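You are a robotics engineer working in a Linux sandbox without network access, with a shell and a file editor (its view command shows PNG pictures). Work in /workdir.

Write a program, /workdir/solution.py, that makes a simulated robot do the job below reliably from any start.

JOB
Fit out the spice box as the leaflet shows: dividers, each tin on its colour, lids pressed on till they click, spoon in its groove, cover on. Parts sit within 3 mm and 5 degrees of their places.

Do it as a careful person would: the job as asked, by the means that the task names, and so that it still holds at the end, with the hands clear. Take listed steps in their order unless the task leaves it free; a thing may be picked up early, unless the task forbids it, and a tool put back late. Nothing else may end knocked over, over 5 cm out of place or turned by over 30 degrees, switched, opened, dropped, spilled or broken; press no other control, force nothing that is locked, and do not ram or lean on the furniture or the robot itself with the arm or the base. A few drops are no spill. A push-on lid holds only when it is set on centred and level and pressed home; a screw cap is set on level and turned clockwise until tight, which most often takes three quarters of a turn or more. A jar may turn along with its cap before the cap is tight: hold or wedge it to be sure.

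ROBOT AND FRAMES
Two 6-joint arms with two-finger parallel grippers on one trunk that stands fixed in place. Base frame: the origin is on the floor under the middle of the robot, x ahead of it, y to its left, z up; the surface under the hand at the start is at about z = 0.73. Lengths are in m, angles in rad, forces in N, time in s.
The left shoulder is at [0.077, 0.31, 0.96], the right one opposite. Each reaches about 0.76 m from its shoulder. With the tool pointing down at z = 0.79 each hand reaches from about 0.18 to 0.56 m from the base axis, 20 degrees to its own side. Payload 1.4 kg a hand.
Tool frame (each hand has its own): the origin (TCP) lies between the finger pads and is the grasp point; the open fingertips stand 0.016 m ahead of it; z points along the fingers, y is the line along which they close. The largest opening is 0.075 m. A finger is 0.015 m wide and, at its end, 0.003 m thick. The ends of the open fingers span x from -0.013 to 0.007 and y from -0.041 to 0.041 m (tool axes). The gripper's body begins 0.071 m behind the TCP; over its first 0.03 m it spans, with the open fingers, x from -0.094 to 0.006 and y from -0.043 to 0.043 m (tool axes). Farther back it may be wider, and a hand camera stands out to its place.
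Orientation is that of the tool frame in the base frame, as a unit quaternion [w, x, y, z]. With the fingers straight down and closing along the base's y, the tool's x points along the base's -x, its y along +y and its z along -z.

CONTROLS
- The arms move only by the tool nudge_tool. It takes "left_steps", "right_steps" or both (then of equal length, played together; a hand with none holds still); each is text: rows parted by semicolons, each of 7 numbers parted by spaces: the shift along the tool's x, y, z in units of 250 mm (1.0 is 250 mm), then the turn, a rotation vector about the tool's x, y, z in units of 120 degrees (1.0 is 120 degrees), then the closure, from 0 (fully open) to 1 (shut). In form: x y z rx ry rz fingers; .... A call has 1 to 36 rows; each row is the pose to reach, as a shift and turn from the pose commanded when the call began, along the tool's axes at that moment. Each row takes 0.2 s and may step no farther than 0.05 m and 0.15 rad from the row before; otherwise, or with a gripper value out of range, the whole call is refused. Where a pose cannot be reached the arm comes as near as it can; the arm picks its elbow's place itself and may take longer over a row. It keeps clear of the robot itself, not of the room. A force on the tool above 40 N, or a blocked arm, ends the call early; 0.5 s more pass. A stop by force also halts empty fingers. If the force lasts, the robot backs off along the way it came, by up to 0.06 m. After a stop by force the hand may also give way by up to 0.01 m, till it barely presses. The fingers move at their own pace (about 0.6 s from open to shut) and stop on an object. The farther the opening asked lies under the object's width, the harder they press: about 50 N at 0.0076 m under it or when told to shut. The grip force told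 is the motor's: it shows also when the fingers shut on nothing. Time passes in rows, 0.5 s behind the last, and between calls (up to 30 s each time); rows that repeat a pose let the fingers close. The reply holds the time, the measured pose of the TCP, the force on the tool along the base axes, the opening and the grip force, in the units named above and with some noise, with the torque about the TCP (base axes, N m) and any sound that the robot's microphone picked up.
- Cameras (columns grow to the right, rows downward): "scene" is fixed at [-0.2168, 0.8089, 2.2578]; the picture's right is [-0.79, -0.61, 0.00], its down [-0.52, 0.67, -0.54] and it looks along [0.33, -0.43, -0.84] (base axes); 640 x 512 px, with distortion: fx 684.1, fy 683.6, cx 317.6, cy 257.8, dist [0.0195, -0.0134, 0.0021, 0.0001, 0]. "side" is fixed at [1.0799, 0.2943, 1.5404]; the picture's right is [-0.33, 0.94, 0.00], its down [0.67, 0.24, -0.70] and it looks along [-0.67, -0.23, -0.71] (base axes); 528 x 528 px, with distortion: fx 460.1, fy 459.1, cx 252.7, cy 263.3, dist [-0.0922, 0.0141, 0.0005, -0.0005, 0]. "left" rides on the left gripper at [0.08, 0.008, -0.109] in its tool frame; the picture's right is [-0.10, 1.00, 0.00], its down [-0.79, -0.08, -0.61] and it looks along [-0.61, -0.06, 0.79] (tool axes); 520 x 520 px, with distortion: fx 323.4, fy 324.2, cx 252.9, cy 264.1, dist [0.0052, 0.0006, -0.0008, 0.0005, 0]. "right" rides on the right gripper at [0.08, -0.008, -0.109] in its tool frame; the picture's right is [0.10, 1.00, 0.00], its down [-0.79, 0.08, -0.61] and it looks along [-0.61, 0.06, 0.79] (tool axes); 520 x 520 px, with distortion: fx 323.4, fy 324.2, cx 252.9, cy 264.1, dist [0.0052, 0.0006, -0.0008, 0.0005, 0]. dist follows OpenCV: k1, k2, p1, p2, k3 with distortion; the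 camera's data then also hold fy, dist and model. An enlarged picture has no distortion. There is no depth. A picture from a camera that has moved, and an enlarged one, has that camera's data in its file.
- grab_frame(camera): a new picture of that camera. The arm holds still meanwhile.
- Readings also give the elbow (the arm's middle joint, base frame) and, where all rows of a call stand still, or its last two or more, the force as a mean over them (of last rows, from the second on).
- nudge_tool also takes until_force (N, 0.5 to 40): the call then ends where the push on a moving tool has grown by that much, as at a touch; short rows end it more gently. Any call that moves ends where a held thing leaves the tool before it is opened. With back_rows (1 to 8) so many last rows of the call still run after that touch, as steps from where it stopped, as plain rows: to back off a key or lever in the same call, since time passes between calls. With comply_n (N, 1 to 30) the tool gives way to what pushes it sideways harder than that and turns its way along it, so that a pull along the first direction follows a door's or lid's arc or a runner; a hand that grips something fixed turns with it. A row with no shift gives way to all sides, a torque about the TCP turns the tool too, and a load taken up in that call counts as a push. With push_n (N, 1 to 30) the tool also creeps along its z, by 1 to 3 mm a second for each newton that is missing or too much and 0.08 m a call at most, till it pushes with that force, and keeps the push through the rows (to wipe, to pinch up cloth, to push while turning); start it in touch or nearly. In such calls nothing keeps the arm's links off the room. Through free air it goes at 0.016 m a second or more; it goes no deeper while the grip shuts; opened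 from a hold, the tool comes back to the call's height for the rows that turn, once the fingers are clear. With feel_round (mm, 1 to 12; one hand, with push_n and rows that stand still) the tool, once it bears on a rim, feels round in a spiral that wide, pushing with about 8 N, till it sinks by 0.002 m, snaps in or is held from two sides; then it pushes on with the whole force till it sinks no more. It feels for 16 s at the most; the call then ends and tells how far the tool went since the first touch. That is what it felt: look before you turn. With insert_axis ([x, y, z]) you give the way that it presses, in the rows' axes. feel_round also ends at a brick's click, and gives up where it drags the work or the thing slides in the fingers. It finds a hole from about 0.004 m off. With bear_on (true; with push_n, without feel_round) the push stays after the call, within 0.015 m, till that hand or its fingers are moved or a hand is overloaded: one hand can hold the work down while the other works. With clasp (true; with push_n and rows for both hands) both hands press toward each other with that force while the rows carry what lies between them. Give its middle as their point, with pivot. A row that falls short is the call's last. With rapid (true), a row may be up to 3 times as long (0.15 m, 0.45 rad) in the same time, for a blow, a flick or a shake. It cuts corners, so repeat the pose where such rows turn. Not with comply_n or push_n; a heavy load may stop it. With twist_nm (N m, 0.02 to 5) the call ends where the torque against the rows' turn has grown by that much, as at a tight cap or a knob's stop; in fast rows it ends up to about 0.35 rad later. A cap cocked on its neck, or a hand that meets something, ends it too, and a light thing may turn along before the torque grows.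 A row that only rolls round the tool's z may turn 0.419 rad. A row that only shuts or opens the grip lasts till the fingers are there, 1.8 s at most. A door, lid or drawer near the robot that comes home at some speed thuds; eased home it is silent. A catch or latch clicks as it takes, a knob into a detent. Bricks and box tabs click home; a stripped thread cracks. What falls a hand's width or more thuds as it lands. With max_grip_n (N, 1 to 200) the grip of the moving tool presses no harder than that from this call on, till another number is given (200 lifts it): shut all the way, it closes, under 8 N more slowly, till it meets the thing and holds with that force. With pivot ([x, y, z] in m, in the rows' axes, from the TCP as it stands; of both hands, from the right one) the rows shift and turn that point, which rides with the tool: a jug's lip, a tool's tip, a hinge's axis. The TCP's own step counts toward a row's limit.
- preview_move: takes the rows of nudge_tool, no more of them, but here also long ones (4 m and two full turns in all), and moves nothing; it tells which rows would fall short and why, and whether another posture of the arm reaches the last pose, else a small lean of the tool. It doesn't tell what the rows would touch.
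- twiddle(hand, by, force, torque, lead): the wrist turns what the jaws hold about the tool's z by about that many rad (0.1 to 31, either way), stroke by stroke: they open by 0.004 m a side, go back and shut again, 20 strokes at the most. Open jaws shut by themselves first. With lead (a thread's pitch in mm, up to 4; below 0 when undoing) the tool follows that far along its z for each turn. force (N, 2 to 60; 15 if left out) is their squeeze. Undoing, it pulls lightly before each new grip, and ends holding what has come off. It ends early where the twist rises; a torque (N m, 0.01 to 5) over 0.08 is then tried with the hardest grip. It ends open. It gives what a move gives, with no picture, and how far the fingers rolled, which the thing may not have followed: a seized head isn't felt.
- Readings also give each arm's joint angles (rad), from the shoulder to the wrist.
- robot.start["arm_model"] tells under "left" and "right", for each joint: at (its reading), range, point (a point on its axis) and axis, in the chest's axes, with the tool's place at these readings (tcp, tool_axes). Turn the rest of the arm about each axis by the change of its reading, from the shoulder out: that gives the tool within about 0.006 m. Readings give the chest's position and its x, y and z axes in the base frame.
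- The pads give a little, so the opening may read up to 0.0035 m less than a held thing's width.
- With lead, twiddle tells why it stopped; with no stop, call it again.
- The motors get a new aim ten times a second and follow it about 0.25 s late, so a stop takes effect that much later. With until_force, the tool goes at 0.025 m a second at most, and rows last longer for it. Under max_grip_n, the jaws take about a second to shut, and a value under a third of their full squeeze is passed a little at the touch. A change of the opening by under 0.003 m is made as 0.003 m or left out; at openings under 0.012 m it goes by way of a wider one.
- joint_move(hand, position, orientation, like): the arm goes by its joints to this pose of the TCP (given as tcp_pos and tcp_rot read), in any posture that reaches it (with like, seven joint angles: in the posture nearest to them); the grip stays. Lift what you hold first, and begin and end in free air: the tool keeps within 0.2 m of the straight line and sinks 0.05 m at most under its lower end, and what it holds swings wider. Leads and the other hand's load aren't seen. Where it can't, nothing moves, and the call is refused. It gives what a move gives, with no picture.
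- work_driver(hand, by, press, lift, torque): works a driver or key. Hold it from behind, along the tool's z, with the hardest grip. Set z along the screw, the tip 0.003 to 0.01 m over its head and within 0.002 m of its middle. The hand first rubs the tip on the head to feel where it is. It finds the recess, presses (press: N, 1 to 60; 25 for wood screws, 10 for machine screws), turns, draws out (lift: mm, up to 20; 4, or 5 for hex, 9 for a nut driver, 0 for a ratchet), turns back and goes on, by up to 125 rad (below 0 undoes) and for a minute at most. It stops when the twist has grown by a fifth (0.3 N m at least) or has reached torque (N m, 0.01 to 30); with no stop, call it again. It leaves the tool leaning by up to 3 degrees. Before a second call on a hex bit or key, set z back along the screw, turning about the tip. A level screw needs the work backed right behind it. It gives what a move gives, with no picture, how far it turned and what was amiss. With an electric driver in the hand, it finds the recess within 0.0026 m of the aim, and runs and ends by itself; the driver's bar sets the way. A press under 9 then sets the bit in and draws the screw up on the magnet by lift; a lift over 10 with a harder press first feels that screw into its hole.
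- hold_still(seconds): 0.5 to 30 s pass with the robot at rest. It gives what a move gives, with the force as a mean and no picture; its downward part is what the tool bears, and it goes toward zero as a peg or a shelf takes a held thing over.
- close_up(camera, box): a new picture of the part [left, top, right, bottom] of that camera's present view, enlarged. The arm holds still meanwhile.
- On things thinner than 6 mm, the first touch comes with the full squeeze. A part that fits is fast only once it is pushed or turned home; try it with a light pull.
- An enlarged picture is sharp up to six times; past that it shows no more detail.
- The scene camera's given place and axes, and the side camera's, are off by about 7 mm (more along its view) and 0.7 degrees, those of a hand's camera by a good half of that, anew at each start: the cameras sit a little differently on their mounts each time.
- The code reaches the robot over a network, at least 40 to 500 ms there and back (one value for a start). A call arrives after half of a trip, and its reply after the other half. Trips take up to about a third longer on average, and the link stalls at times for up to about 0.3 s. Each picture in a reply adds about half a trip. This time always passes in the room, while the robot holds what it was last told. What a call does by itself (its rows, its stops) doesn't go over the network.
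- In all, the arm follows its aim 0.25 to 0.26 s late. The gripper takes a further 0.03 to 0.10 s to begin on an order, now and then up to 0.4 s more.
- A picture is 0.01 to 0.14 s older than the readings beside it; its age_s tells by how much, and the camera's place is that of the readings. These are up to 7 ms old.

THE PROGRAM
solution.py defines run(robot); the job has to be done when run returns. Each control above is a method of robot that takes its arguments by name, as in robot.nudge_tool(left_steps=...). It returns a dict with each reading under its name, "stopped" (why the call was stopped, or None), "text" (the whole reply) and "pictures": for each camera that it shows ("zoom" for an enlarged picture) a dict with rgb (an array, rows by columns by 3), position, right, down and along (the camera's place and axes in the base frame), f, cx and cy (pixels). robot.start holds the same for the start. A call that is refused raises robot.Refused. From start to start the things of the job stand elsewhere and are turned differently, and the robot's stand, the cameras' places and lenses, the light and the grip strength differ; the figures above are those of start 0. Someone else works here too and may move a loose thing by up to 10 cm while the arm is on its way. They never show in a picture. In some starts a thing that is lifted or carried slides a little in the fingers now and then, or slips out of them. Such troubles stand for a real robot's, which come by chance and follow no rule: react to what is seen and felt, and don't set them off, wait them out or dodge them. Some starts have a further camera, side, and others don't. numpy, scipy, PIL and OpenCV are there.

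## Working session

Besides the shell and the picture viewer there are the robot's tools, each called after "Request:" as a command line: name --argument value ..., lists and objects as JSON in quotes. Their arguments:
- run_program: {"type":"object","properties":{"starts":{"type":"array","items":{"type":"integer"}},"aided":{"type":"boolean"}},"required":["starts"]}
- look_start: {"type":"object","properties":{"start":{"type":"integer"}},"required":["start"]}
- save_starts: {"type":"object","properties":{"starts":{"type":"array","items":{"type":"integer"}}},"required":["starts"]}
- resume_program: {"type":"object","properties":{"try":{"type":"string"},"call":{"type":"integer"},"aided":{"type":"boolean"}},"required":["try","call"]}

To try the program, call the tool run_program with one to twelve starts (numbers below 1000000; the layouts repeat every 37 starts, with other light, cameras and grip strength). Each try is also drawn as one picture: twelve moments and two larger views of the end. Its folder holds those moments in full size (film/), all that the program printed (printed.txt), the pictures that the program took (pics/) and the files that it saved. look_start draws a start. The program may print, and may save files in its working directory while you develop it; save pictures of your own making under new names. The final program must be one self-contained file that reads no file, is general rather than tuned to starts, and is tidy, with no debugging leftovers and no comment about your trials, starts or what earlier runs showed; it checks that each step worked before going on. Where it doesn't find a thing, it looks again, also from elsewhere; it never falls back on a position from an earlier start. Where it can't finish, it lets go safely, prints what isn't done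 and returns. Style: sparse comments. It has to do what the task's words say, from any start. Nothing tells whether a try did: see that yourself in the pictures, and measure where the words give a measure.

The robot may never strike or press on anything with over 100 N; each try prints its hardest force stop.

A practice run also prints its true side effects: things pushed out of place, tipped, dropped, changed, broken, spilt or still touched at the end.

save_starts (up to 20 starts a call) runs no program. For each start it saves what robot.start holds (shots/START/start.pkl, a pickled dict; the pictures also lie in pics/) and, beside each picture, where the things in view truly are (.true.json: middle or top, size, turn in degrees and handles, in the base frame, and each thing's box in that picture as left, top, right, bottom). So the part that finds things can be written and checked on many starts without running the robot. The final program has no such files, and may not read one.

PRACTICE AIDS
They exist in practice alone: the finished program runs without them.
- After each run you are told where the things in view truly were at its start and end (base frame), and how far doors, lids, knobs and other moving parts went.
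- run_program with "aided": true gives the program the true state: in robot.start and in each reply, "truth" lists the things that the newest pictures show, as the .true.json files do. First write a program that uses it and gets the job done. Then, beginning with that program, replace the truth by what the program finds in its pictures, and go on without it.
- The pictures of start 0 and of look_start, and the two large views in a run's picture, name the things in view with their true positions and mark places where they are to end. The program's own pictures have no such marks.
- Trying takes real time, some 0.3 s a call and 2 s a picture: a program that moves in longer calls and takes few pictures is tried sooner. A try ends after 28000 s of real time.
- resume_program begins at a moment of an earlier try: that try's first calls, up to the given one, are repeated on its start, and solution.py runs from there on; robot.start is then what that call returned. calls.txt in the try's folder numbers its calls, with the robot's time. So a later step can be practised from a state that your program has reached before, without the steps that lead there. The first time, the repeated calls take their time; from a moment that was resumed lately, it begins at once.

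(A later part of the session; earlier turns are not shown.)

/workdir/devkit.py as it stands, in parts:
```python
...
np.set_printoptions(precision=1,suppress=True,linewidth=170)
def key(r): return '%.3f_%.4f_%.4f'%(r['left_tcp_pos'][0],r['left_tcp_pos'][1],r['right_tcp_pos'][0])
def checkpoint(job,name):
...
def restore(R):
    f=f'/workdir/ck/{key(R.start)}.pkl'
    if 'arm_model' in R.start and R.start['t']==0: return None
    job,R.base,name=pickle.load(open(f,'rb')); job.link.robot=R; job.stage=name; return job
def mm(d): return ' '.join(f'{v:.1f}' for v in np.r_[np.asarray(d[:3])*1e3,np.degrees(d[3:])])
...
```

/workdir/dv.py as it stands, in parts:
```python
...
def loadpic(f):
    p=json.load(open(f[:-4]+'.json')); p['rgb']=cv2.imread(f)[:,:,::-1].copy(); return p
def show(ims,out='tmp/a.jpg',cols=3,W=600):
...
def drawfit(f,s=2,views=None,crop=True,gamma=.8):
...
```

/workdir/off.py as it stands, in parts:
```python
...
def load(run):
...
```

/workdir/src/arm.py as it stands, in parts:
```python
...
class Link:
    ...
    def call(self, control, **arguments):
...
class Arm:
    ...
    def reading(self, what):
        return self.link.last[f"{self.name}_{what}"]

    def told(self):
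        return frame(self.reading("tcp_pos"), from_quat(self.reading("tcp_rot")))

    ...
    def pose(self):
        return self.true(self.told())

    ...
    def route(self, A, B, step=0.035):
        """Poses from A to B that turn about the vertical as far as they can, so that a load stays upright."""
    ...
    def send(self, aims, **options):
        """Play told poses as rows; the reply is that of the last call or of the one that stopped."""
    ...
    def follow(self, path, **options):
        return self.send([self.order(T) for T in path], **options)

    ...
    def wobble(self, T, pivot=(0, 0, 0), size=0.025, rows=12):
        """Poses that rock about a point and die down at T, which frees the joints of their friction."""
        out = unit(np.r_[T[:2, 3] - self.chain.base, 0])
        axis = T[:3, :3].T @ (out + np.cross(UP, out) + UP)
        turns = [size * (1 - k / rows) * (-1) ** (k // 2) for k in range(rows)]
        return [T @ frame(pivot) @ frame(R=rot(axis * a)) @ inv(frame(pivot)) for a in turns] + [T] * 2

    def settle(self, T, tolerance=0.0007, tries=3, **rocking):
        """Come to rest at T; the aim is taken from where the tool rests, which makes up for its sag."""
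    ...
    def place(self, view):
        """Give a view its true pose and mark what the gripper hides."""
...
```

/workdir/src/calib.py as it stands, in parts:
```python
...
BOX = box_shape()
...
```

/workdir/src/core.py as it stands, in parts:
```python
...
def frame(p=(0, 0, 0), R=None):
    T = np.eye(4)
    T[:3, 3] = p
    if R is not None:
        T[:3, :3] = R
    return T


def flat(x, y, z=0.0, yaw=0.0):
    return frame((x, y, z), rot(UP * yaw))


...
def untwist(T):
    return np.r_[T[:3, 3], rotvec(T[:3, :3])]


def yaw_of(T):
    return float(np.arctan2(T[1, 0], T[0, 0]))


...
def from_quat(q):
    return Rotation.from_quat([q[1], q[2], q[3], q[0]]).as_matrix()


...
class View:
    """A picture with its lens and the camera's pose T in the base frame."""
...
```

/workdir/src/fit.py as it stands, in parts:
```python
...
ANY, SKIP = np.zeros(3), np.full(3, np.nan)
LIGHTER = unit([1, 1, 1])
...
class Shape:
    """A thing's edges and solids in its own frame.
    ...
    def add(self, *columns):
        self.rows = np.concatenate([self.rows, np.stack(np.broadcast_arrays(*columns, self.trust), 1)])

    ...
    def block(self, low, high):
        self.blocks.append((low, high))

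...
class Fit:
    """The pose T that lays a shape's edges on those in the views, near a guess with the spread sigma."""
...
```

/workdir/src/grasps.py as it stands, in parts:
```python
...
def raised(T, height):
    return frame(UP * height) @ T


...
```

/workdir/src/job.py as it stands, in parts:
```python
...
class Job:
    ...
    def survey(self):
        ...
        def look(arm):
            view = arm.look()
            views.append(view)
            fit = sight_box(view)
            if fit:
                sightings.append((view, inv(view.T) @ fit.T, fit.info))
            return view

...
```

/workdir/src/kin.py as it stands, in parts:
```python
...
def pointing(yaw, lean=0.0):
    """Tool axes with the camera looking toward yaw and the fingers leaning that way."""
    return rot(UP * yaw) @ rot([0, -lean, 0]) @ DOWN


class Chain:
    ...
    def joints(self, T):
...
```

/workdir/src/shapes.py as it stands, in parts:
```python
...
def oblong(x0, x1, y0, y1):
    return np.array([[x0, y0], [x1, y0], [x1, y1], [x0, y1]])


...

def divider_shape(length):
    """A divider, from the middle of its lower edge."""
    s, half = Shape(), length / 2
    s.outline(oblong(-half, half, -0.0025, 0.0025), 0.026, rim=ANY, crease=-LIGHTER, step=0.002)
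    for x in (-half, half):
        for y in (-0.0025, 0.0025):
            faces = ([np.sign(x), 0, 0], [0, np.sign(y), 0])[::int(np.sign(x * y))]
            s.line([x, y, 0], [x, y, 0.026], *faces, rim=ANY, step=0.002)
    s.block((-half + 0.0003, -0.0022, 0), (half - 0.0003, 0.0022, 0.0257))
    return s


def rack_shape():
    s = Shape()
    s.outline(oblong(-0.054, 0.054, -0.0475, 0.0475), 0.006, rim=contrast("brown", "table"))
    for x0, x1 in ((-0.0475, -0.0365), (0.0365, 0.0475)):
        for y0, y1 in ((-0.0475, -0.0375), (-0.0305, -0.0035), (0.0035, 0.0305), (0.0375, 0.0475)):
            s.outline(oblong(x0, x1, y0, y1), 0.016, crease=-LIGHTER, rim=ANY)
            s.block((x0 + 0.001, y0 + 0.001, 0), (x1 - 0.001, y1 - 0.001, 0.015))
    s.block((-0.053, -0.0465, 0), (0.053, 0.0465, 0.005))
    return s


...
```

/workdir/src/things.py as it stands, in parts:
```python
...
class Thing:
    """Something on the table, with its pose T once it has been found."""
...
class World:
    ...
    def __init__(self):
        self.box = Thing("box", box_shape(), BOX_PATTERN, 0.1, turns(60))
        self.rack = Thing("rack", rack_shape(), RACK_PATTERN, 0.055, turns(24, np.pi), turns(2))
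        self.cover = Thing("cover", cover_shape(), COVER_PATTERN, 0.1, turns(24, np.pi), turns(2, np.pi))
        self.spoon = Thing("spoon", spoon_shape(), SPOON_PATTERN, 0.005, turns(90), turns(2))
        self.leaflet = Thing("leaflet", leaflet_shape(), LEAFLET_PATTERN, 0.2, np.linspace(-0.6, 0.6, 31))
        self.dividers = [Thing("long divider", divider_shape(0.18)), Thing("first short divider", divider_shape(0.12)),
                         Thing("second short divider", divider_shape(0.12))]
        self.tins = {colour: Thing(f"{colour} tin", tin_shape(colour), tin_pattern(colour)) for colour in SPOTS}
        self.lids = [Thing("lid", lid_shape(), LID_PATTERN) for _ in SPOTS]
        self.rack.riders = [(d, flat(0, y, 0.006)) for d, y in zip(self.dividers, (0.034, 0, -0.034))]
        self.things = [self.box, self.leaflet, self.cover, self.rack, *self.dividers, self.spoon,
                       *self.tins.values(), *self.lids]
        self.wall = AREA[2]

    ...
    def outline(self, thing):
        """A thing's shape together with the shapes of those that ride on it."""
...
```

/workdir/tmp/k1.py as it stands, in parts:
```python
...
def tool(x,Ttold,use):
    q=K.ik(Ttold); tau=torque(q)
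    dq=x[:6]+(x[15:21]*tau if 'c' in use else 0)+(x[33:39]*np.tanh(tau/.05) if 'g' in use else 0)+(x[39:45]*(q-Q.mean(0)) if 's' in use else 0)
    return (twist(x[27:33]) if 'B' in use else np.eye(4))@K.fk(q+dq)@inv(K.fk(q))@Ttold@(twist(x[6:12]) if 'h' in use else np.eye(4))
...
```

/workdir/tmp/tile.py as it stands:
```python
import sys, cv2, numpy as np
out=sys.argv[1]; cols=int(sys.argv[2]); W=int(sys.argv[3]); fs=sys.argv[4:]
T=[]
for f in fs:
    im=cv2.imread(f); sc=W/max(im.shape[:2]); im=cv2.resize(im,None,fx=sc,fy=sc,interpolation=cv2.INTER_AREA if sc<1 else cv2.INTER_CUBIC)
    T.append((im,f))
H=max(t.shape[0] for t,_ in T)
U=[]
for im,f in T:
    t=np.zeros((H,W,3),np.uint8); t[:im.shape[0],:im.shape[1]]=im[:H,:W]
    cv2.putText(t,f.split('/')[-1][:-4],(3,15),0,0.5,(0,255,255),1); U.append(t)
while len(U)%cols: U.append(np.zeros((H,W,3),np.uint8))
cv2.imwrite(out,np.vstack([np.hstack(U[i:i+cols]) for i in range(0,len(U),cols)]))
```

Request:
resume_program --try "013_start0" --call 40

```text
start 0: the program ran to its end; ended at 75 s after 0 calls; force stops 0; side effects: none; picture: runs/014_start0/film.png
truly, at the start (base frame, m): spice box middle [0.515, 0.132, 0.749], turned -97.0 degrees; long divider middle [0.387, 0.411, 0.749], turned -75.0 degrees; short divider middle [0.355, 0.402, 0.749], turned -75.0 degrees; short divider middle [0.322, 0.393, 0.749], turned -75.0 degrees; cardamom tin middle [0.441, -0.033, 0.751], turned -157.0 degrees; ginger tin middle [0.277, -0.081, 0.751], turned -19.0 degrees; cinnamon tin middle [0.477, -0.176, 0.751], turned -102.0 degrees; cloves tin middle [0.352, -0.193, 0.751], turned 137.0 degrees; pepper tin middle [0.421, -0.284, 0.751], turned -115.0 degrees; fennel tin middle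 [0.362, -0.037, 0.751], turned 23.0 degrees; steel spice spoon middle [0.339, 0.245, 0.733], turned 124.0 degrees; spice box cover middle [0.528, 0.37, 0.768], turned -88.0 degrees; tin lid middle [0.555, -0.028, 0.742], turned 154.0 degrees; tin lid middle [0.39, -0.114, 0.742], turned -167.0 degrees; tin lid middle [0.335, -0.327, 0.742], turned -169.0 degrees; tin lid middle [0.687, -0.237, 0.742], turned -78.0 degrees
truly, at the end (base frame, m): spice box middle [0.515, 0.132, 0.749], turned -97.0 degrees; long divider middle [0.387, 0.411, 0.749], turned -75.0 degrees; short divider middle [0.355, 0.402, 0.749], turned -75.0 degrees; short divider middle [0.322, 0.393, 0.749], turned -75.0 degrees; cardamom tin middle [0.441, -0.033, 0.751], turned -157.0 degrees; ginger tin middle [0.277, -0.081, 0.751], turned -19.0 degrees; cinnamon tin middle [0.477, -0.176, 0.751], turned -102.0 degrees; cloves tin middle [0.352, -0.193, 0.751], turned 137.0 degrees; pepper tin middle [0.421, -0.284, 0.751], turned -115.0 degrees; fennel tin middle [0.362, -0.037, 0.751], turned 23.0 degrees; steel spice spoon middle [0.339, 0.245, 0.733], turned 124.0 degrees; spice box cover middle [0.528, 0.37, 0.768], turned -88.0 degrees; tin lid middle [0.555, -0.028, 0.742], turned 154.0 degrees; tin lid middle [0.39, -0.114, 0.742], turned -167.0 degrees; tin lid middle [0.335, -0.327, 0.742], turned -169.0 degrees; tin lid middle [0.687, -0.237, 0.742], turned -78.0 degrees
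         ~^^^
  File "solution.py", line 7, in run
    J=restore(R)
  File "/workdir/devkit.py", line 28, in restore
    job,R.base,name=pickle.load(open(f,'rb')); job.link.robot=R; job.stage=name; return job
                                ~~~~^^^^^^^^
FileNotFoundError: [Errno 2] No such file or directory: '/workdir/ck/0.343_0.4049_0.3533.pkl'
```

```bash
cd /workdir && ls ck && ./py - <<'E'
s=open('devkit.py').read()
s=s.replace('''def key(r): return '%.3f_%.4f_%.4f'%(r['left_tcp_pos'][0],r['left_tcp_pos'][1],r['right_tcp_pos'][0])''','''def key(r): return '_'.join('%.4f'%v for v in [r['t']/100,*r['left_tcp_pos'],*r['right_tcp_pos']])''')
s=s.replace('''    f=f'/workdir/ck/{key(R.start)}.pkl'
    if 'arm_model' in R.start and R.start['t']==0: return None
''','''    if R.start['t']==0: return None
    vec=lambda k:np.array(k.split('_'),float); me=vec(key(R.start))
    f=min(glob.glob('/workdir/ck/*.pkl'),key=lambda f:np.linalg.norm(vec(os.path.basename(f)[:-4])-me)); print('restored, off by %.4f'%np.linalg.norm(vec(os.path.basename(f)[:-4])-me))
''')
s=s.replace("job.link.robot=R; job.stage=name","job.link.robot=R; job.link.last=R.start; job.stage=name")
open('devkit.py','w').write(s)
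from devkit import *
from job import *
for f in glob.glob('ck/*'): os.remove(f)
for r in('013_start0','013_start3'):
    J=pickle.load(open(f'runs/{r}/survey.pkl','rb')); pickle.dump((J,40,'survey'),open(f'ck/{key(J.link.last)}.pkl','wb'))
print(key(pickle.load(open('runs/014_start0/log.pkl','rb'))[0][2]))
E
ls ck; ./py dry.py | tail -2
```

```text
0.343_0.4047_0.3532.pkl
0.352_0.3980_0.3591.pkl
0.7520_0.3429_0.4049_0.9693_0.3533_-0.2527_0.9669
0.6560_0.3524_0.3980_0.9700_0.3591_-0.2528_0.9667.pkl
0.7520_0.3428_0.4047_0.9693_0.3532_-0.2526_0.9669.pkl
at grasp -0.0 0.0 0.0 -0.0 -0.0 -0.0
opening 0.004 0.1 -0.0 0.0 0.0 -0.0 -0.0 -0.0
```

Request:
resume_program --try "013_start0" --call 40

```text
start 0: the program ran to its end; ended at 125 s after 19 calls; force stops 0; side effects: spice long is still touched; picture: runs/015_start0/film.png
truly, at the start (base frame, m): spice box middle [0.515, 0.132, 0.749], turned -97.0 degrees; long divider middle [0.387, 0.411, 0.749], turned -75.0 degrees; short divider middle [0.355, 0.402, 0.749], turned -75.0 degrees; short divider middle [0.322, 0.393, 0.749], turned -75.0 degrees; cardamom tin middle [0.441, -0.033, 0.751], turned -157.0 degrees; ginger tin middle [0.277, -0.081, 0.751], turned -19.0 degrees; cinnamon tin middle [0.477, -0.176, 0.751], turned -102.0 degrees; cloves tin middle [0.352, -0.193, 0.751], turned 137.0 degrees; pepper tin middle [0.421, -0.284, 0.751], turned -115.0 degrees; fennel tin middle [0.362, -0.037, 0.751], turned 23.0 degrees; steel spice spoon middle [0.339, 0.245, 0.733], turned 124.0 degrees; spice box cover middle [0.528, 0.37, 0.768], turned -88.0 degrees; tin lid middle [0.555, -0.028, 0.742], turned 154.0 degrees; tin lid middle [0.39, -0.114, 0.742], turned -167.0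 degrees; tin lid middle [0.335, -0.327, 0.742], turned -169.0 degrees; tin lid middle [0.687, -0.237, 0.742], turned -78.0 degrees
truly, at the end (base frame, m): spice box middle [0.515, 0.132, 0.749], turned -97.0 degrees; long divider middle [0.533, 0.13, 0.79], turned 83.0 degrees; short divider middle [0.355, 0.402, 0.749], turned -74.0 degrees; short divider middle [0.322, 0.393, 0.749], turned -74.0 degrees; cardamom tin middle [0.441, -0.033, 0.751], turned -157.0 degrees; ginger tin middle [0.277, -0.081, 0.751], turned -19.0 degrees; cinnamon tin middle [0.477, -0.176, 0.751], turned -102.0 degrees; cloves tin middle [0.352, -0.193, 0.751], turned 137.0 degrees; pepper tin middle [0.421, -0.284, 0.751], turned -115.0 degrees; fennel tin middle [0.362, -0.037, 0.751], turned 23.0 degrees; steel spice spoon middle [0.339, 0.245, 0.733], turned 124.0 degrees; spice box cover middle [0.528, 0.37, 0.768], turned -88.0 degrees; tin lid middle [0.555, -0.028, 0.742], turned 154.0 degrees; tin lid middle [0.39, -0.114, 0.742], turned -167.0 degrees; tin lid middle [0.335, -0.327, 0.742], turned -169.0 degrees; tin lid middle [0.687, -0.237, 0.742], turned -78.0 degrees
restored, off by 0.0003
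grasp 0.2 0.0 [-18.   0.  28.]
rack 0.8005952380952381 269 -0.5 2.2 1.2 -0.1 -0.1 0.1
div 0.7282608695652174 134 -0.7 0.1 -0.1 -0.0 -0.0 0.0
at grasp -0.4 -0.8 -0.0 0.2 -0.1 -0.2
opening 0.0041 50.5 -0.3 -0.8 -0.1 0.2 -0.1 -0.1
[above@59]
```

```bash
cd /workdir && ls runs/015_start0/pics; ./py tmp/tile.py tmp/a.jpg 3 520 $(ls runs/015_start0/pics/*.png | tail -5) $(ls runs/015_start0/film/* | tail -1)
```

```text
057_left.json
057_left.png
064_left.json
064_left.png
068_left.json
068_left.png
076_left.json
076_left.png
077_zoom.json
077_zoom.png
```

View /workdir/tmp/a.jpg

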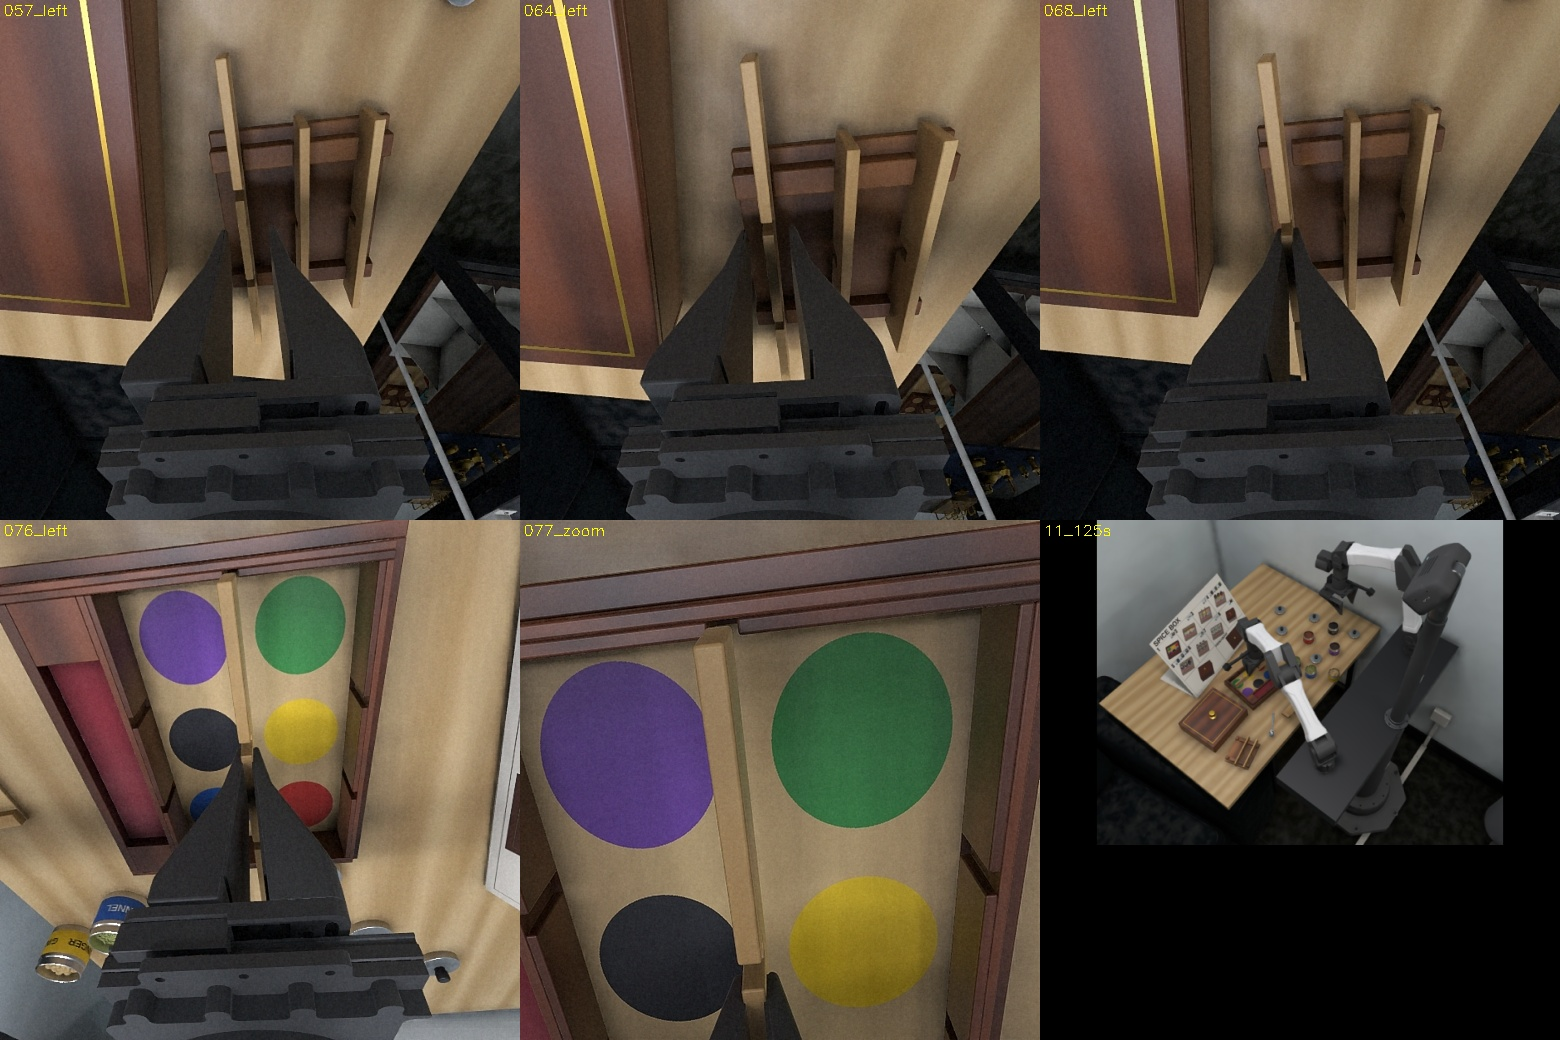

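```bash
cd /workdir && ./py - <<'E'
s=open('src/shapes.py').read()
a=s.index('def divider_shape'); b=s.index('def rack_shape')
s=s[:a]+'''def divider_shape(half, notches=()):
    """A divider, from the middle of its lower edge."""
    s = Shape()
    ends = [-half, *(x + dx for x in notches for dx in (-0.003, 0.003)), half]
    for x0, x1 in zip(ends[::2], ends[1::2]):
        s.outline(oblong(x0 + 0.0002, x1 - 0.0002, -0.0024, 0.0024), 0.0258, rim=-LIGHTER, crease=-LIGHTER, step=0.0015)
    s.outline(oblong(-half, half, -0.0024, 0.0024), 0.0002, rim=ANY, face="foot", step=0.003)
    s.block((-half + 0.0005, -0.0021, 0.0005), (half - 0.0005, 0.0021, 0.0255))
    return s


'''+s[b:]
open('src/shapes.py','w').write(s)
s=open('src/things.py').read()
s=s.replace('''[Thing("long divider", divider_shape(0.18)), Thing("first short divider", divider_shape(0.12)),
                         Thing("second short divider", divider_shape(0.12))]''','''[Thing("long divider", divider_shape(0.09, (-0.03, 0.03))),
                         Thing("first short divider", divider_shape(0.06)),
                         Thing("second short divider", divider_shape(0.06))]''')
open('src/things.py','w').write(s)
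E
cat >> off.py <<'E'
from job import *
def ckjob(name,n=-1):
    L=[pickle.load(open(f,'rb')) for f in sorted(glob.glob('/workdir/ck/*.pkl'),key=__import__('os').path.getmtime)]
    return [l[0] for l in L if l[2]==name][n]
def viewof(f,arm,opening):
    v=View(loadpic(f)); v.arm=arm; v.opening=opening; arm.place(v); return v
E
cat > tmp/d1.py <<'E'
from off import *
from devkit import mm
J=ckjob('above'); a=J.arms[0]; W=J.world; S=divider_shape(.09,(-.03,.03)); ims=[]
for n in('068_left','076_left','077_zoom'):
    v=viewof(f'runs/015_start0/pics/{n}.png',a,.0041)
    f=Fit([v],S,v.tool@J.held,[.003,.001,.002,.01,.02,.01],reach=(.002,.001,.0006),faint=.03); H=inv(v.tool)@f.T
    print(n,f.support,f.count,'in hand',mm(untwist(J.g.T@H)),'spread',mm(f.spread*.3)); ims+=drawfit(f,3)
    if n!='068_left':
        b=Fit([v],BOX,W.box.T,[.01,.01,.004,.01,.01,.05],[(S,f.T)],reach=(.004,.002,.001)); print(' box',b.support,b.count,mm(untwist(inv(W.box.T)@b.T)),'rel',mm(untwist(inv(b.T@inv(W.box.T)@J.Q)@f.T)))
show(ims,cols=3,W=500)
E
./py tmp/d1.py
```

```text
068_left 0.8780487804878049 72 in hand 0.1 0.3 -0.4 0.3 -0.1 0.2 spread 0.2 0.1 0.2 0.2 0.3 0.1
076_left 0.7195121951219512 59 in hand -0.2 -0.1 -0.1 0.4 -0.1 -0.1 spread 0.2 0.1 0.2 0.2 0.3 0.1
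 box 0.8609022556390977 458 0.7 0.3 0.2 0.2 0.0 -0.0 rel 0.1 -0.0 36.9 0.3 -0.1 -0.1
077_zoom 0.7195121951219512 59 in hand -0.1 0.1 0.1 0.3 -0.2 -0.0 spread 0.2 0.1 0.2 0.2 0.3 0.0
 box 0.6132404181184669 176 0.8 0.6 0.8 0.4 0.2 -0.0 rel -0.1 -0.2 36.4 -0.0 -0.4 -0.1
```

View /workdir/tmp/a.jpg

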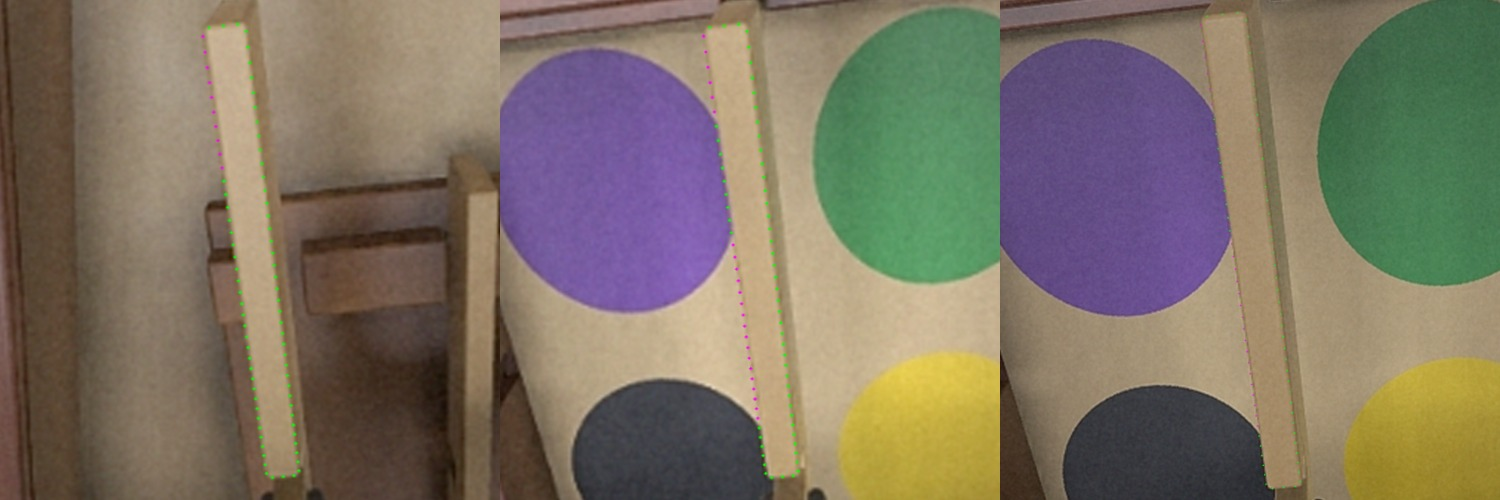

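```bash
cd /workdir && sed -i 's/0.0258, rim=-LIGHTER, crease=-LIGHTER/0.0258, rim=ANY, crease=-LIGHTER/' src/shapes.py && cat > solution.py <<'E'
import sys; sys.path.insert(0,'/workdir')
from devkit import *
from job import *
@harness
def run(R):
    J=restore(R); W=J.world; a=J.arms[0]; S=divider_shape(.09,(-.03,.03)); flip=inv(W.box.T)@J.Q; H=J.held
    def measure():
        nonlocal H
        v=a.look()
        f=Fit([v],S,v.tool@H,[.003,.0005,.002,.003,.01,.004],reach=(.002,.001,.0006),faint=.03); H=inv(v.tool)@f.T
        b=Fit([v],BOX,W.box.T,[.01,.01,.004,.01,.01,.05],[(S,f.T)],reach=(.004,.002,.001)); W.box.T=b.T
        return untwist(inv(b.T@flip)@f.T)
    def rel(): return untwist(inv(W.box.T@flip)@a.pose()@H)
    def tool(x,y,z,yaw=0): return W.box.T@flip@flat(x/1e3,y/1e3,z/1e3,np.radians(yaw))@inv(H)
    F=lambda:np.array(a.reading('wrist_force'))
    measure(); texts=set()
    for mode,off in [('plain',(0,0,0)),('plain',(0,1,0)),('plain',(1,0,0)),('plain',(0,2,0)),('wob',(0,0,0)),('wob',(0,1,0)),('wob',(1,0,0)),('wob',(0,0,.6)),('wob',(0,-2,0)),('feel',(0,1.5,0)),('feel',(1.5,0,0)),('feel',(0,0,.7))]:
        x,y,w=off
        a.settle(tool(x,y,32,w),tolerance=.0005,size=.015); m=measure(); f0=F()
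        if mode=='plain': r=a.follow([tool(x,y,z,w) for z in np.arange(30,9,-2.)],until_force=12)
        if mode=='wob':
            path=[raised(T,-.0007*k) for k,T in enumerate(a.wobble(tool(x,y,31,w),size=.015,rows=40)[:24])]
            r=a.follow(path)
        if mode=='feel': r=a.send([a.aim]*2,push_n=8,feel_round=3)
        print(mode,off,'from',mm(m),'->',mm(rel()),'dF',F()-f0,r['stopped'],'held',mm(untwist(J.g.T@H)))
        if mode not in texts and (r['stopped'] or mode=='feel'): texts.add(mode); print(r['text'][:330])
        if mode=='feel': a.aim=a.told()
        a.follow([raised(a.pose(),h) for h in np.arange(0,.035-rel()[2],.005)])
        a.settle(tool(0,0,33),tries=1,size=.015); measure()
    print('box',W.box.T[:3,3]*1e3,np.degrees(yaw_of(W.box.T)))
E
./py dry.py $(ls -t ck/*|head -1) | tail -2 | cut -c1-150
```

```text
feel (0, 0, 0.7) from -0.7 0.7 31.6 -0.0 0.1 1.0 -> -0.7 0.7 31.6 -0.0 0.1 1.0 dF [0. 0. 0.] None held -0.7 0.4 0.6 0.3 -0.1 -0.1
box [527.3053 129.374  745.5247] -90.27595630160879
```

Request:
resume_program --try "015_start0" --call 59

```text
start 0: the program ran to its end; ended at 420 s after 96 calls; force stops 0; side effects: spice long is still touched; picture: runs/016_start0/film.png
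truly, at the start (base frame, m): spice box middle [0.515, 0.132, 0.749], turned -97.0 degrees; long divider middle [0.387, 0.411, 0.749], turned -75.0 degrees; short divider middle [0.355, 0.402, 0.749], turned -75.0 degrees; short divider middle [0.322, 0.393, 0.749], turned -75.0 degrees; cardamom tin middle [0.441, -0.033, 0.751], turned -157.0 degrees; ginger tin middle [0.277, -0.081, 0.751], turned -19.0 degrees; cinnamon tin middle [0.477, -0.176, 0.751], turned -102.0 degrees; cloves tin middle [0.352, -0.193, 0.751], turned 137.0 degrees; pepper tin middle [0.421, -0.284, 0.751], turned -115.0 degrees; fennel tin middle [0.362, -0.037, 0.751], turned 23.0 degrees; steel spice spoon middle [0.339, 0.245, 0.733], turned 124.0 degrees; spice box cover middle [0.528, 0.37, 0.768], turned -88.0 degrees; tin lid middle [0.555, -0.028, 0.742], turned 154.0 degrees; tin lid middle [0.39, -0.114, 0.742], turned -167.0 degrees; tin lid middle [0.335, -0.327, 0.742], turned -169.0 degrees; tin lid middle [0.687, -0.237, 0.742], turned -78.0 degrees
truly, at the end (base frame, m): spice box middle [0.515, 0.134, 0.749], turned -96.0 degrees; long divider middle [0.528, 0.121, 0.78], turned 85.0 degrees; short divider middle [0.355, 0.402, 0.749], turned -74.0 degrees; short divider middle [0.322, 0.393, 0.749], turned -74.0 degrees; cardamom tin middle [0.441, -0.033, 0.751], turned -157.0 degrees; ginger tin middle [0.277, -0.081, 0.751], turned -19.0 degrees; cinnamon tin middle [0.477, -0.176, 0.751], turned -102.0 degrees; cloves tin middle [0.352, -0.193, 0.751], turned 137.0 degrees; pepper tin middle [0.421, -0.284, 0.751], turned -115.0 degrees; fennel tin middle [0.362, -0.037, 0.751], turned 23.0 degrees; steel spice spoon middle [0.339, 0.245, 0.733], turned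 124.0 degrees; spice box cover middle [0.528, 0.37, 0.768], turned -88.0 degrees; tin lid middle [0.555, -0.028, 0.742], turned 154.0 degrees; tin lid middle [0.39, -0.114, 0.742], turned -167.0 degrees; tin lid middle [0.335, -0.327, 0.742], turned -169.0 degrees; tin lid middle [0.687, -0.237, 0.742], turned -78.0 degrees
, 0.1411, 0.7989]
left_tcp_rot: [0.02, 0.76, 0.649, 0.008]
left_wrist_force: [-3.1, 1.4, 2.2]
left_moment: [-0.06, -0.01, 0.01]
left_opening: 0.0041
left_grip_force: 49.8
left_joint angles: [0.408, 1.066, 0.0, 0.935, 1.096, 1.567, -1.319]
left_elbow: [0.291, 0.2002, 1.088]
right_tcp_pos: [0.3528, -0.
plain (0, 1, 0) from 1.0 2.1 34.1 0.3 -0.0 -0.1 -> -0.1 3.9 27.4 0.5 0.2 -0.1 dF [-15.9   6.3   0.7] stopped in row 9 (left hand): the force on the tool changed by as much as was asked; the commanded pose now lies on the row's line, as far along as the tool got held -0.3 -0.2 -0.1 0.3 0.1 -0.1
plain (1, 0, 0) from 1.5 0.7 31.6 -0.2 -0.1 -0.2 -> -0.7 -2.1 26.2 -0.2 0.5 -0.1 dF [-15.7   6.7   1.1] stopped in row 11 (left hand): the force on the tool changed by as much as was asked; the commanded pose now lies on the row's line, as far along as the tool got held -0.4 -0.2 -0.3 0.3 0.0 -0.2
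plain (0, 2, 0) from -1.1 -1.7 28.7 -0.9 0.1 -0.0 -> 0.0 0.2 14.7 -0.0 -0.1 -0.1 dF [-3.3  1.9  2.4] None held -0.3 -0.2 -0.4 0.3 -0.0 -0.2
wob (0, 0, 0) from 0.8 0.3 32.3 0.2 0.0 0.0 -> 1.4 3.9 17.9 0.9 -0.6 0.4 dF [12.3 -5.6  4.2] None held -0.3 -0.2 -0.3 0.3 -0.0 -0.2
wob (0, 1, 0) from 0.8 -0.3 30.9 -0.5 0.1 -0.4 -> 1.0 5.0 16.5 1.1 -0.4 0.1 dF [-13.9   5.7  -0.6] None held -0.9 -0.2 -0.9 0.3 -0.1 -0.3
wob (1, 0, 0) from 3.1 5.2 35.6 1.0 -0.2 -0.2 -> 0.9 -1.2 14.6 0.1 -0.4 0.3 dF [ 6.9 -3.   1.1] None held -0.6 -0.3 -1.4 0.3 -0.3 -0.5
wob (0, 0, 0.6) from 0.2 -2.9 28.4 -0.7 0.2 0.4 -> -0.0 0.1 15.3 0.1 -0.2 0.5 dF [ 4.3 -0.8 -0.1] None held -0.7 -0.4 -2.1 0.3 -0.3 -0.6
wob (0, -2, 0) from 1.1 1.3 34.7 0.5 0.0 -0.2 -> -0.7 -6.1 14.5 -0.3 -0.1 0.1 dF [ 5.5 -3.7  0.3] None held -0.8 -0.4 -1.7 0.3 -0.4 -0.7
feel (0, 1.5, 0) from 0.5 -1.6 31.7 -0.8 0.0 0.1 -> 2.7 0.8 6.3 0.4 2.9 0.6 dF [ 5.6  2.  13.5] None held -0.9 -0.4 -2.0 0.3 -0.4 -0.7
t: 342.1
left_tcp_pos: [0.5365, 0.1364, 0.7812]
left_tcp_rot: [0.004, 0.748, 0.663, 0.032]
left_wrist_force: [3.3, 3.0, 12.2]
left_mean force: [-0.6, 0.83, 8.99]
left_moment: [-0.39, 0.09, -0.15]
left_opening: 0.0041
left_grip_force: 50.0
left_joint angles: [0.433, 1.138, 0.0, 0.88, 1.091, 1.625, -1.26]
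left_elbow: [0.2959, 0.19
feel (1.5, 0, 0) from -0.4 -4.5 27.4 -0.8 0.2 -0.1 -> 3.7 -2.0 5.6 0.0 3.2 -0.3 dF [-7.8  6.1 11.3] None held -0.4 -0.4 -2.3 0.3 -0.5 -0.9
feel (0, 0, 0.7) from -0.7 -2.0 30.4 -0.6 -0.0 0.8 -> 2.8 0.7 6.6 0.7 4.1 0.6 dF [-2.   4.3 12.9] None held -0.4 -0.5 -1.1 0.3 -0.6 -1.0
box [527.5 130.  740.2] -96.39682593904043
```

```bash
cd /workdir && cat > solution.py <<'E'
import sys; sys.path.insert(0,'/workdir')
from devkit import *
from job import *
@harness
def run(R):
    J=restore(R); a=J.arms[0]; C=a.chain; D=[]
    def go(qs,tag):
        a.send([C.fk(q) for q in qs]); D.append((tag,qs[-1],C.joints(a.told()),J.link.last['t'],np.array(a.reading('wrist_force'))))
    for place in (raised(a.aim,.04),frame([.36,.2,.86],pointing(-.3,.1))):
        a.send(a.route(a.aim,place)); q0=C.joints(a.aim); s=np.radians([1,-1,1,1,1,1])
        for k in [*np.arange(0,1.6,.25),*np.arange(1.25,-1.6,-.25),*np.arange(-1.25,.1,.25)]: go([q0+s*k],'stair')
        for t in (.5,2,5):
            J.link.call('hold_still',seconds=t); D.append(('hold',D[-1][1],C.joints(a.told()),J.link.last['t'],np.array(a.reading('wrist_force'))))
        for n,rest in ((1,0),(1,0),(3,0),(3,0),(6,0),(6,2)):
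            go([q0-s*2]*2,'back'); go([q0-s*2*(1-k/n) for k in range(1,n+1)]+[q0]*rest,f'app{n}')
    pickle.dump(D,open('D.pkl','wb'))
E
./py dry.py $(ls -t ck/*|head -1) | tail -2 | cut -c1-150
```

```text
restored, off by 0.0000
```

Request:
resume_program --try "015_start0" --call 59

```text
start 0: the program ran to its end; ended at 230 s after 82 calls; force stops 0; side effects: spice long is still touched; picture: runs/017_start0/film.png
truly, at the start (base frame, m): spice box middle [0.515, 0.132, 0.749], turned -97.0 degrees; long divider middle [0.387, 0.411, 0.749], turned -75.0 degrees; short divider middle [0.355, 0.402, 0.749], turned -75.0 degrees; short divider middle [0.322, 0.393, 0.749], turned -75.0 degrees; cardamom tin middle [0.441, -0.033, 0.751], turned -157.0 degrees; ginger tin middle [0.277, -0.081, 0.751], turned -19.0 degrees; cinnamon tin middle [0.477, -0.176, 0.751], turned -102.0 degrees; cloves tin middle [0.352, -0.193, 0.751], turned 137.0 degrees; pepper tin middle [0.421, -0.284, 0.751], turned -115.0 degrees; fennel tin middle [0.362, -0.037, 0.751], turned 23.0 degrees; steel spice spoon middle [0.339, 0.245, 0.733], turned 124.0 degrees; spice box cover middle [0.528, 0.37, 0.768], turned -88.0 degrees; tin lid middle [0.555, -0.028, 0.742], turned 154.0 degrees; tin lid middle [0.39, -0.114, 0.742], turned -167.0 degrees; tin lid middle [0.335, -0.327, 0.742], turned -169.0 degrees; tin lid middle [0.687, -0.237, 0.742], turned -78.0 degrees
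truly, at the end (base frame, m): spice box middle [0.515, 0.132, 0.749], turned -97.0 degrees; long divider middle [0.38, 0.198, 0.843], turned 164.0 degrees; short divider middle [0.355, 0.402, 0.749], turned -74.0 degrees; short divider middle [0.322, 0.393, 0.749], turned -74.0 degrees; cardamom tin middle [0.441, -0.033, 0.751], turned -157.0 degrees; ginger tin middle [0.277, -0.081, 0.751], turned -19.0 degrees; cinnamon tin middle [0.477, -0.176, 0.751], turned -102.0 degrees; cloves tin middle [0.352, -0.193, 0.751], turned 137.0 degrees; pepper tin middle [0.421, -0.284, 0.751], turned -115.0 degrees; fennel tin middle [0.362, -0.037, 0.751], turned 23.0 degrees; steel spice spoon middle [0.339, 0.245, 0.733], turned 124.0 degrees; spice box cover middle [0.528, 0.37, 0.768], turned -88.0 degrees; tin lid middle [0.555, -0.028, 0.742], turned 154.0 degrees; tin lid middle [0.39, -0.114, 0.742], turned -167.0 degrees; tin lid middle [0.335, -0.327, 0.742], turned -169.0 degrees; tin lid middle [0.687, -0.237, 0.742], turned -78.0 degrees
restored, off by 0.0002
```

```bash
cd /workdir && cat > tmp/d2.py <<'E'
import pickle,numpy as np,sys
np.set_printoptions(precision=2,suppress=True,linewidth=170)
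D=pickle.load(open(sys.argv[1],'rb')); n=len(D)//2
try:
    import matplotlib; matplotlib.use('Agg'); import matplotlib.pyplot as plt
    fig,ax=plt.subplots(2,6,figsize=(18,6))
    for p in(0,1):
        d=D[p*n:(p+1)*n]; c=np.degrees([x[1]-d[0][1] for x in d if x[0]=='stair']); q=np.degrees([x[2]-d[0][1] for x in d if x[0]=='stair'])
        for j in range(6): ax[p,j].plot(c[:,j],q[:,j],'.-'); ax[p,j].plot([-1.5,1.5],[-1.5,1.5],'k:'); ax[p,j].grid()
    plt.tight_layout(); plt.savefig('tmp/a.png',dpi=80)
except ImportError: print('no mpl')
for p in(0,1):
    for x in D[p*n:(p+1)*n]:
        if x[0]!='back' and (x[0]!='stair' or p==0): print(x[0],'%.2f'%np.degrees(x[1]-D[p*n][1])[0],np.degrees(x[2]-x[1]),x[4] if x[0]!='stair' else '')
E
./py tmp/d2.py runs/017_start0/D.pkl
```

```text
no mpl
stair 0.00 [ 0.02  0.09  0.04 -0.59 -0.1  -0.14] 
stair 0.25 [-0.19  0.17 -0.94 -0.19 -0.35 -0.35] 
stair 0.50 [-0.22  0.19 -0.4  -0.03 -0.5  -0.54] 
stair 0.75 [-0.13  0.33 -0.46 -0.21 -0.53 -0.46] 
stair 1.00 [-0.13  0.59 -0.7  -0.16 -0.62 -0.46] 
stair 1.25 [-0.06  0.59 -0.84 -0.01 -0.61 -0.39] 
stair 1.50 [-0.17  0.42 -1.11  0.09 -0.65 -0.51] 
stair 1.25 [-0.02  0.1  -0.16  0.33 -0.37 -0.26] 
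stair 1.00 [ 0.05 -0.2  -0.44  0.12 -0.09 -0.04] 
stair 0.75 [ 0.08 -0.15 -0.4   0.65  0.2   0.31] 
stair 0.50 [ 0.06 -0.11 -0.72  0.85  0.29  0.3 ] 
stair 0.25 [ 0.04 -0.08 -0.66  0.66  0.48  0.27] 
stair 0.00 [-0.07 -0.36 -0.26  0.52  0.21  0.09] 
stair -0.25 [-0.01 -0.16 -0.68  0.78  0.35  0.15] 
stair -0.50 [ 0.02 -0.25 -0.24  0.48  0.23  0.44] 
stair -0.75 [ 0.05  0.01 -0.87  0.37  0.37  0.47] 
stair -1.00 [-0.05 -0.16 -0.56  0.39  0.29  0.39] 
stair -1.25 [ 0.07  0.02 -0.86  0.55  0.42  0.42] 
stair -1.50 [-0.03 -0.02 -0.45  0.5   0.29  0.43] 
stair -1.25 [-0.19 -0.16  0.37 -0.02 -0.    0.18] 
stair -1.00 [-0.25 -0.04  0.35 -0.27 -0.19 -0.12] 
stair -0.75 [-0.14 -0.23  0.62 -0.5  -0.38 -0.26] 
stair -0.50 [-0.14 -0.4   1.01 -0.62 -0.57 -0.52] 
stair -0.25 [-0.3  -0.45  1.06 -0.87 -0.81 -0.59] 
stair 0.00 [-0.27 -0.19  0.09 -0.67 -0.79 -0.57] 
hold 0.00 [-0.24 -0.05 -0.32 -0.19 -0.68 -0.54] [-6.6  3.7 -1.8]
hold 0.00 [-0.23  0.   -0.45 -0.12 -0.68 -0.54] [-5.7  2.2 -1.1]
hold 0.00 [-0.23  0.06 -0.58 -0.05 -0.68 -0.53] [-4.3  2.2 -0.4]
app1 0.00 [-0.32  0.21  0.04 -1.08 -0.96 -1.02] [ 9.  -4.1 -1. ]
app1 0.00 [-0.18  0.06 -0.09 -0.64 -1.   -0.95] [ 8.4 -3.  -0.1]
app3 0.00 [-0.18  0.88 -1.5   0.26 -0.84 -0.8 ] [ 6.6 -2.3 -1.1]
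app3 0.00 [-0.16  0.52 -0.86 -0.03 -0.84 -0.78] [ 8.7 -3.4 -0.4]
app6 0.00 [-0.13  0.15 -0.06 -0.55 -0.64 -0.85] [ 4.1 -1.  -2.5]
app6 0.00 [-0.15  0.14  0.05 -0.81 -0.58 -0.77] [10.7 -4.1 -0.4]
hold 0.00 [-0.36 -0.01  0.12 -0.74 -0.72 -0.87] [ 3.9 -1.1 -1.3]
hold 0.00 [-0.35 -0.06  0.16 -0.74 -0.72 -0.86] [ 4.3 -0.9 -1.2]
hold 0.00 [-0.36 -0.09  0.2  -0.75 -0.72 -0.87] [ 3.3  0.1 -1.1]
app1 0.00 [-0.46  0.   -0.04 -0.88 -1.04 -1.08] [ 3.8 -0.8 -0.8]
app1 0.00 [-0.45  0.29 -0.55 -0.4  -0.86 -1.2 ] [ 4.  -0.6  0. ]
app3 0.00 [-0.11  0.13 -0.14 -0.73 -0.57 -0.76] [ 5.  -0.8 -0.3]
app3 0.00 [-0.35  0.26 -0.15 -0.64 -0.75 -1.1 ] [ 4.7 -0.5 -0.5]
app6 0.00 [-0.1  -0.08  0.13 -0.77 -0.45 -0.75] [ 5.  -0.7 -0.7]
app6 0.00 [-0.21  0.25 -0.16 -0.64 -0.84 -0.85] [ 4.3 -0.9 -1.8]
```

```bash
cd /workdir && cat > tmp/d3.py <<'E'
from off import *
from devkit import mm
np.set_printoptions(precision=2,suppress=True,linewidth=170)
r='runs/017_start0'; D=pickle.load(open(r+'/D.pkl','rb')); log=pickle.load(open(r+'/log.pkl','rb')); C=ckjob('above').arms[0].chain
L={l[2]['t']:l[2] for l in log if 't' in l[2]}; t0=0
for i,x in enumerate(D):
    rep=L[x[3]]; q=np.array(rep['left_joint angles'])[JOINTS]; T=frame(rep['left_tcp_pos'],from_quat(rep['left_tcp_rot'])); A=C.fk(x[1])
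    az=x[1][0]*C.axis[0,2]; e=rot(-UP*az)@(T[:3,3]-A[:3,3])*1e3
    if (i>=40 or i>24) and x[0]!='back': print(f'{x[0]:5s} {x[3]-t0:.1f}',np.degrees(q-x[1]),'rtz',e.round(1))
    t0=x[3]
E
./py tmp/d3.py
```

```text
hold  1.2 [-0.27 -0.13 -0.28 -0.24 -0.72 -0.55] rtz [2.5 0.2 1.4]
hold  2.8 [-0.27 -0.07 -0.33 -0.24 -0.72 -0.55] rtz [2.7 0.2 1.5]
hold  5.7 [-0.27 -0.07 -0.33 -0.24 -0.72 -0.55] rtz [2.8 0.1 1.6]
app1  0.9 [-0.27  0.33 -0.28 -0.81 -0.95 -1.01] rtz [ 4.5  0.2 -2.6]
app1  1.0 [-0.16  0.04  0.07 -0.75 -0.95 -0.95] rtz [ 3.6 -1.2 -0.8]
app3  1.4 [-0.16  0.84 -1.54  0.28 -0.83 -0.83] rtz [ 4.1 -0.7 -1.4]
app3  1.4 [-0.16  0.56 -0.85 -0.12 -0.83 -0.72] rtz [ 3.2 -0.9 -1.2]
app6  1.9 [-0.16  0.27 -0.33 -0.35 -0.72 -0.83] rtz [ 2.9 -0.5 -1.4]
app6  2.4 [-0.16  0.15 -0.05 -0.75 -0.6  -0.72] rtz [ 3.4 -0.3 -1.8]
stair 4.1 [-0.12  0.05  0.03  0.17 -0.39 -0.63] rtz [-0.9  0.3 -0.1]
stair 0.9 [-0.31 -0.1   0.35 -0.19 -0.58 -0.82] rtz [-1.   0.3 -0.4]
stair 1.0 [-0.45 -0.08  0.21 -0.44 -0.83 -0.96] rtz [ 0.4  0.7 -1. ]
stair 1.0 [-0.41  0.17 -0.04 -0.58 -0.74 -0.92] rtz [ 2.4  0.6 -1. ]
stair 0.9 [-0.32 -0.03  0.11 -0.83 -0.59 -0.77] rtz [ 2.6  0.6 -0.4]
stair 1.0 [-0.11  0.1  -0.14 -0.56 -0.26 -0.68] rtz [ 2.9  0.1 -0.8]
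stair 1.0 [-0.36  0.24 -0.21 -0.41 -0.51 -0.87] rtz [ 2.9  0.9 -0.8]
stair 1.1 [-0.28  0.1  -0.37 -0.16 -0.26 -0.62] rtz [2.7 0.9 0.4]
stair 1.0 [-0.03 -0.03 -0.29  0.09 -0.01 -0.37] rtz [1.8 0.5 1. ]
stair 1.0 [-0.18 -0.28  0.08  0.11  0.12 -0.18] rtz [0.  1.3 1.4]
stair 1.0 [ 0.07 -0.13 -0.02  0.3   0.37  0.07] rtz [-0.9  0.8  1. ]
stair 1.0 [-0.2  -0.21  0.18  0.04  0.45  0.32] rtz [-0.9  2.1  0.5]
stair 0.9 [-0.35 -0.35  0.31  0.06  0.18  0.23] rtz [-1.5  2.4  0.9]
stair 1.0 [-0.21 -0.31  0.16  0.25  0.32  0.42] rtz [-1.1  1.5  1. ]
stair 0.9 [-0.14 -0.33  0.18  0.1   0.28  0.44] rtz [-1.3  1.6  1. ]
stair 1.0 [ 0.   -0.01 -0.14  0.23  0.53  0.58] rtz [-0.   1.1  0.9]
stair 1.0 [-0.15 -0.26  0.11  0.08  0.5   0.43] rtz [-0.1  1.6  1. ]
stair 1.1 [-0.3  -0.28  0.13  0.1   0.12  0.22] rtz [-0.7  2.1  0.9]
stair 1.0 [ 0.06 -0.07 -0.19  0.35  0.37  0.24] rtz [-0.3  0.9  1.2]
stair 1.0 [-0.19  0.12 -0.04  0.1   0.12 -0.01] rtz [-0.   1.4 -0. ]
stair 0.9 [-0.32 -0.14  0.39 -0.2  -0.13 -0.26] rtz [-0.9  1.9 -0.6]
stair 1.0 [-0.29  0.11 -0.03 -0.45 -0.27 -0.39] rtz [ 2.3  0.9 -0.5]
stair 1.0 [-0.25  0.24 -0.28 -0.42 -0.52 -0.64] rtz [ 3.4  0.5 -0.5]
stair 0.9 [-0.21  0.09 -0.24 -0.55 -0.54 -0.78] rtz [ 3.8 -0.  -0.1]
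stair 1.0 [-0.35  0.05  0.03 -0.63 -0.73 -0.86] rtz [ 2.6  0.6 -0.6]
hold  1.2 [-0.35  0.05  0.03 -0.63 -0.62 -0.86] rtz [ 2.5  0.6 -0.6]
hold  2.8 [-0.35  0.05  0.08 -0.63 -0.62 -0.86] rtz [ 2.3  0.6 -0.5]
hold  5.7 [-0.35 -0.06  0.08 -0.63 -0.62 -0.86] rtz [ 2.1  0.6 -0.5]
app1  0.9 [-0.46  0.05 -0.09 -0.8  -1.02 -1.03] rtz [ 4.   0.4 -0.1]
app1  1.0 [-0.46  0.17 -0.38 -0.4  -0.91 -1.26] rtz [4.6 1.  0.4]
app3  1.4 [-0.12  0.17 -0.09 -0.74 -0.62 -0.74] rtz [ 3.8 -0.4 -0.4]
app3  1.3 [-0.35  0.23 -0.09 -0.74 -0.73 -1.03] rtz [ 3.2  0.6 -1. ]
app6  1.9 [-0.06 -0.06  0.08 -0.63 -0.39 -0.74] rtz [ 2.6 -0.2 -0.3]
app6  2.3 [-0.23  0.23 -0.09 -0.74 -0.73 -0.86] rtz [ 3.3 -0.6 -0.9]
```

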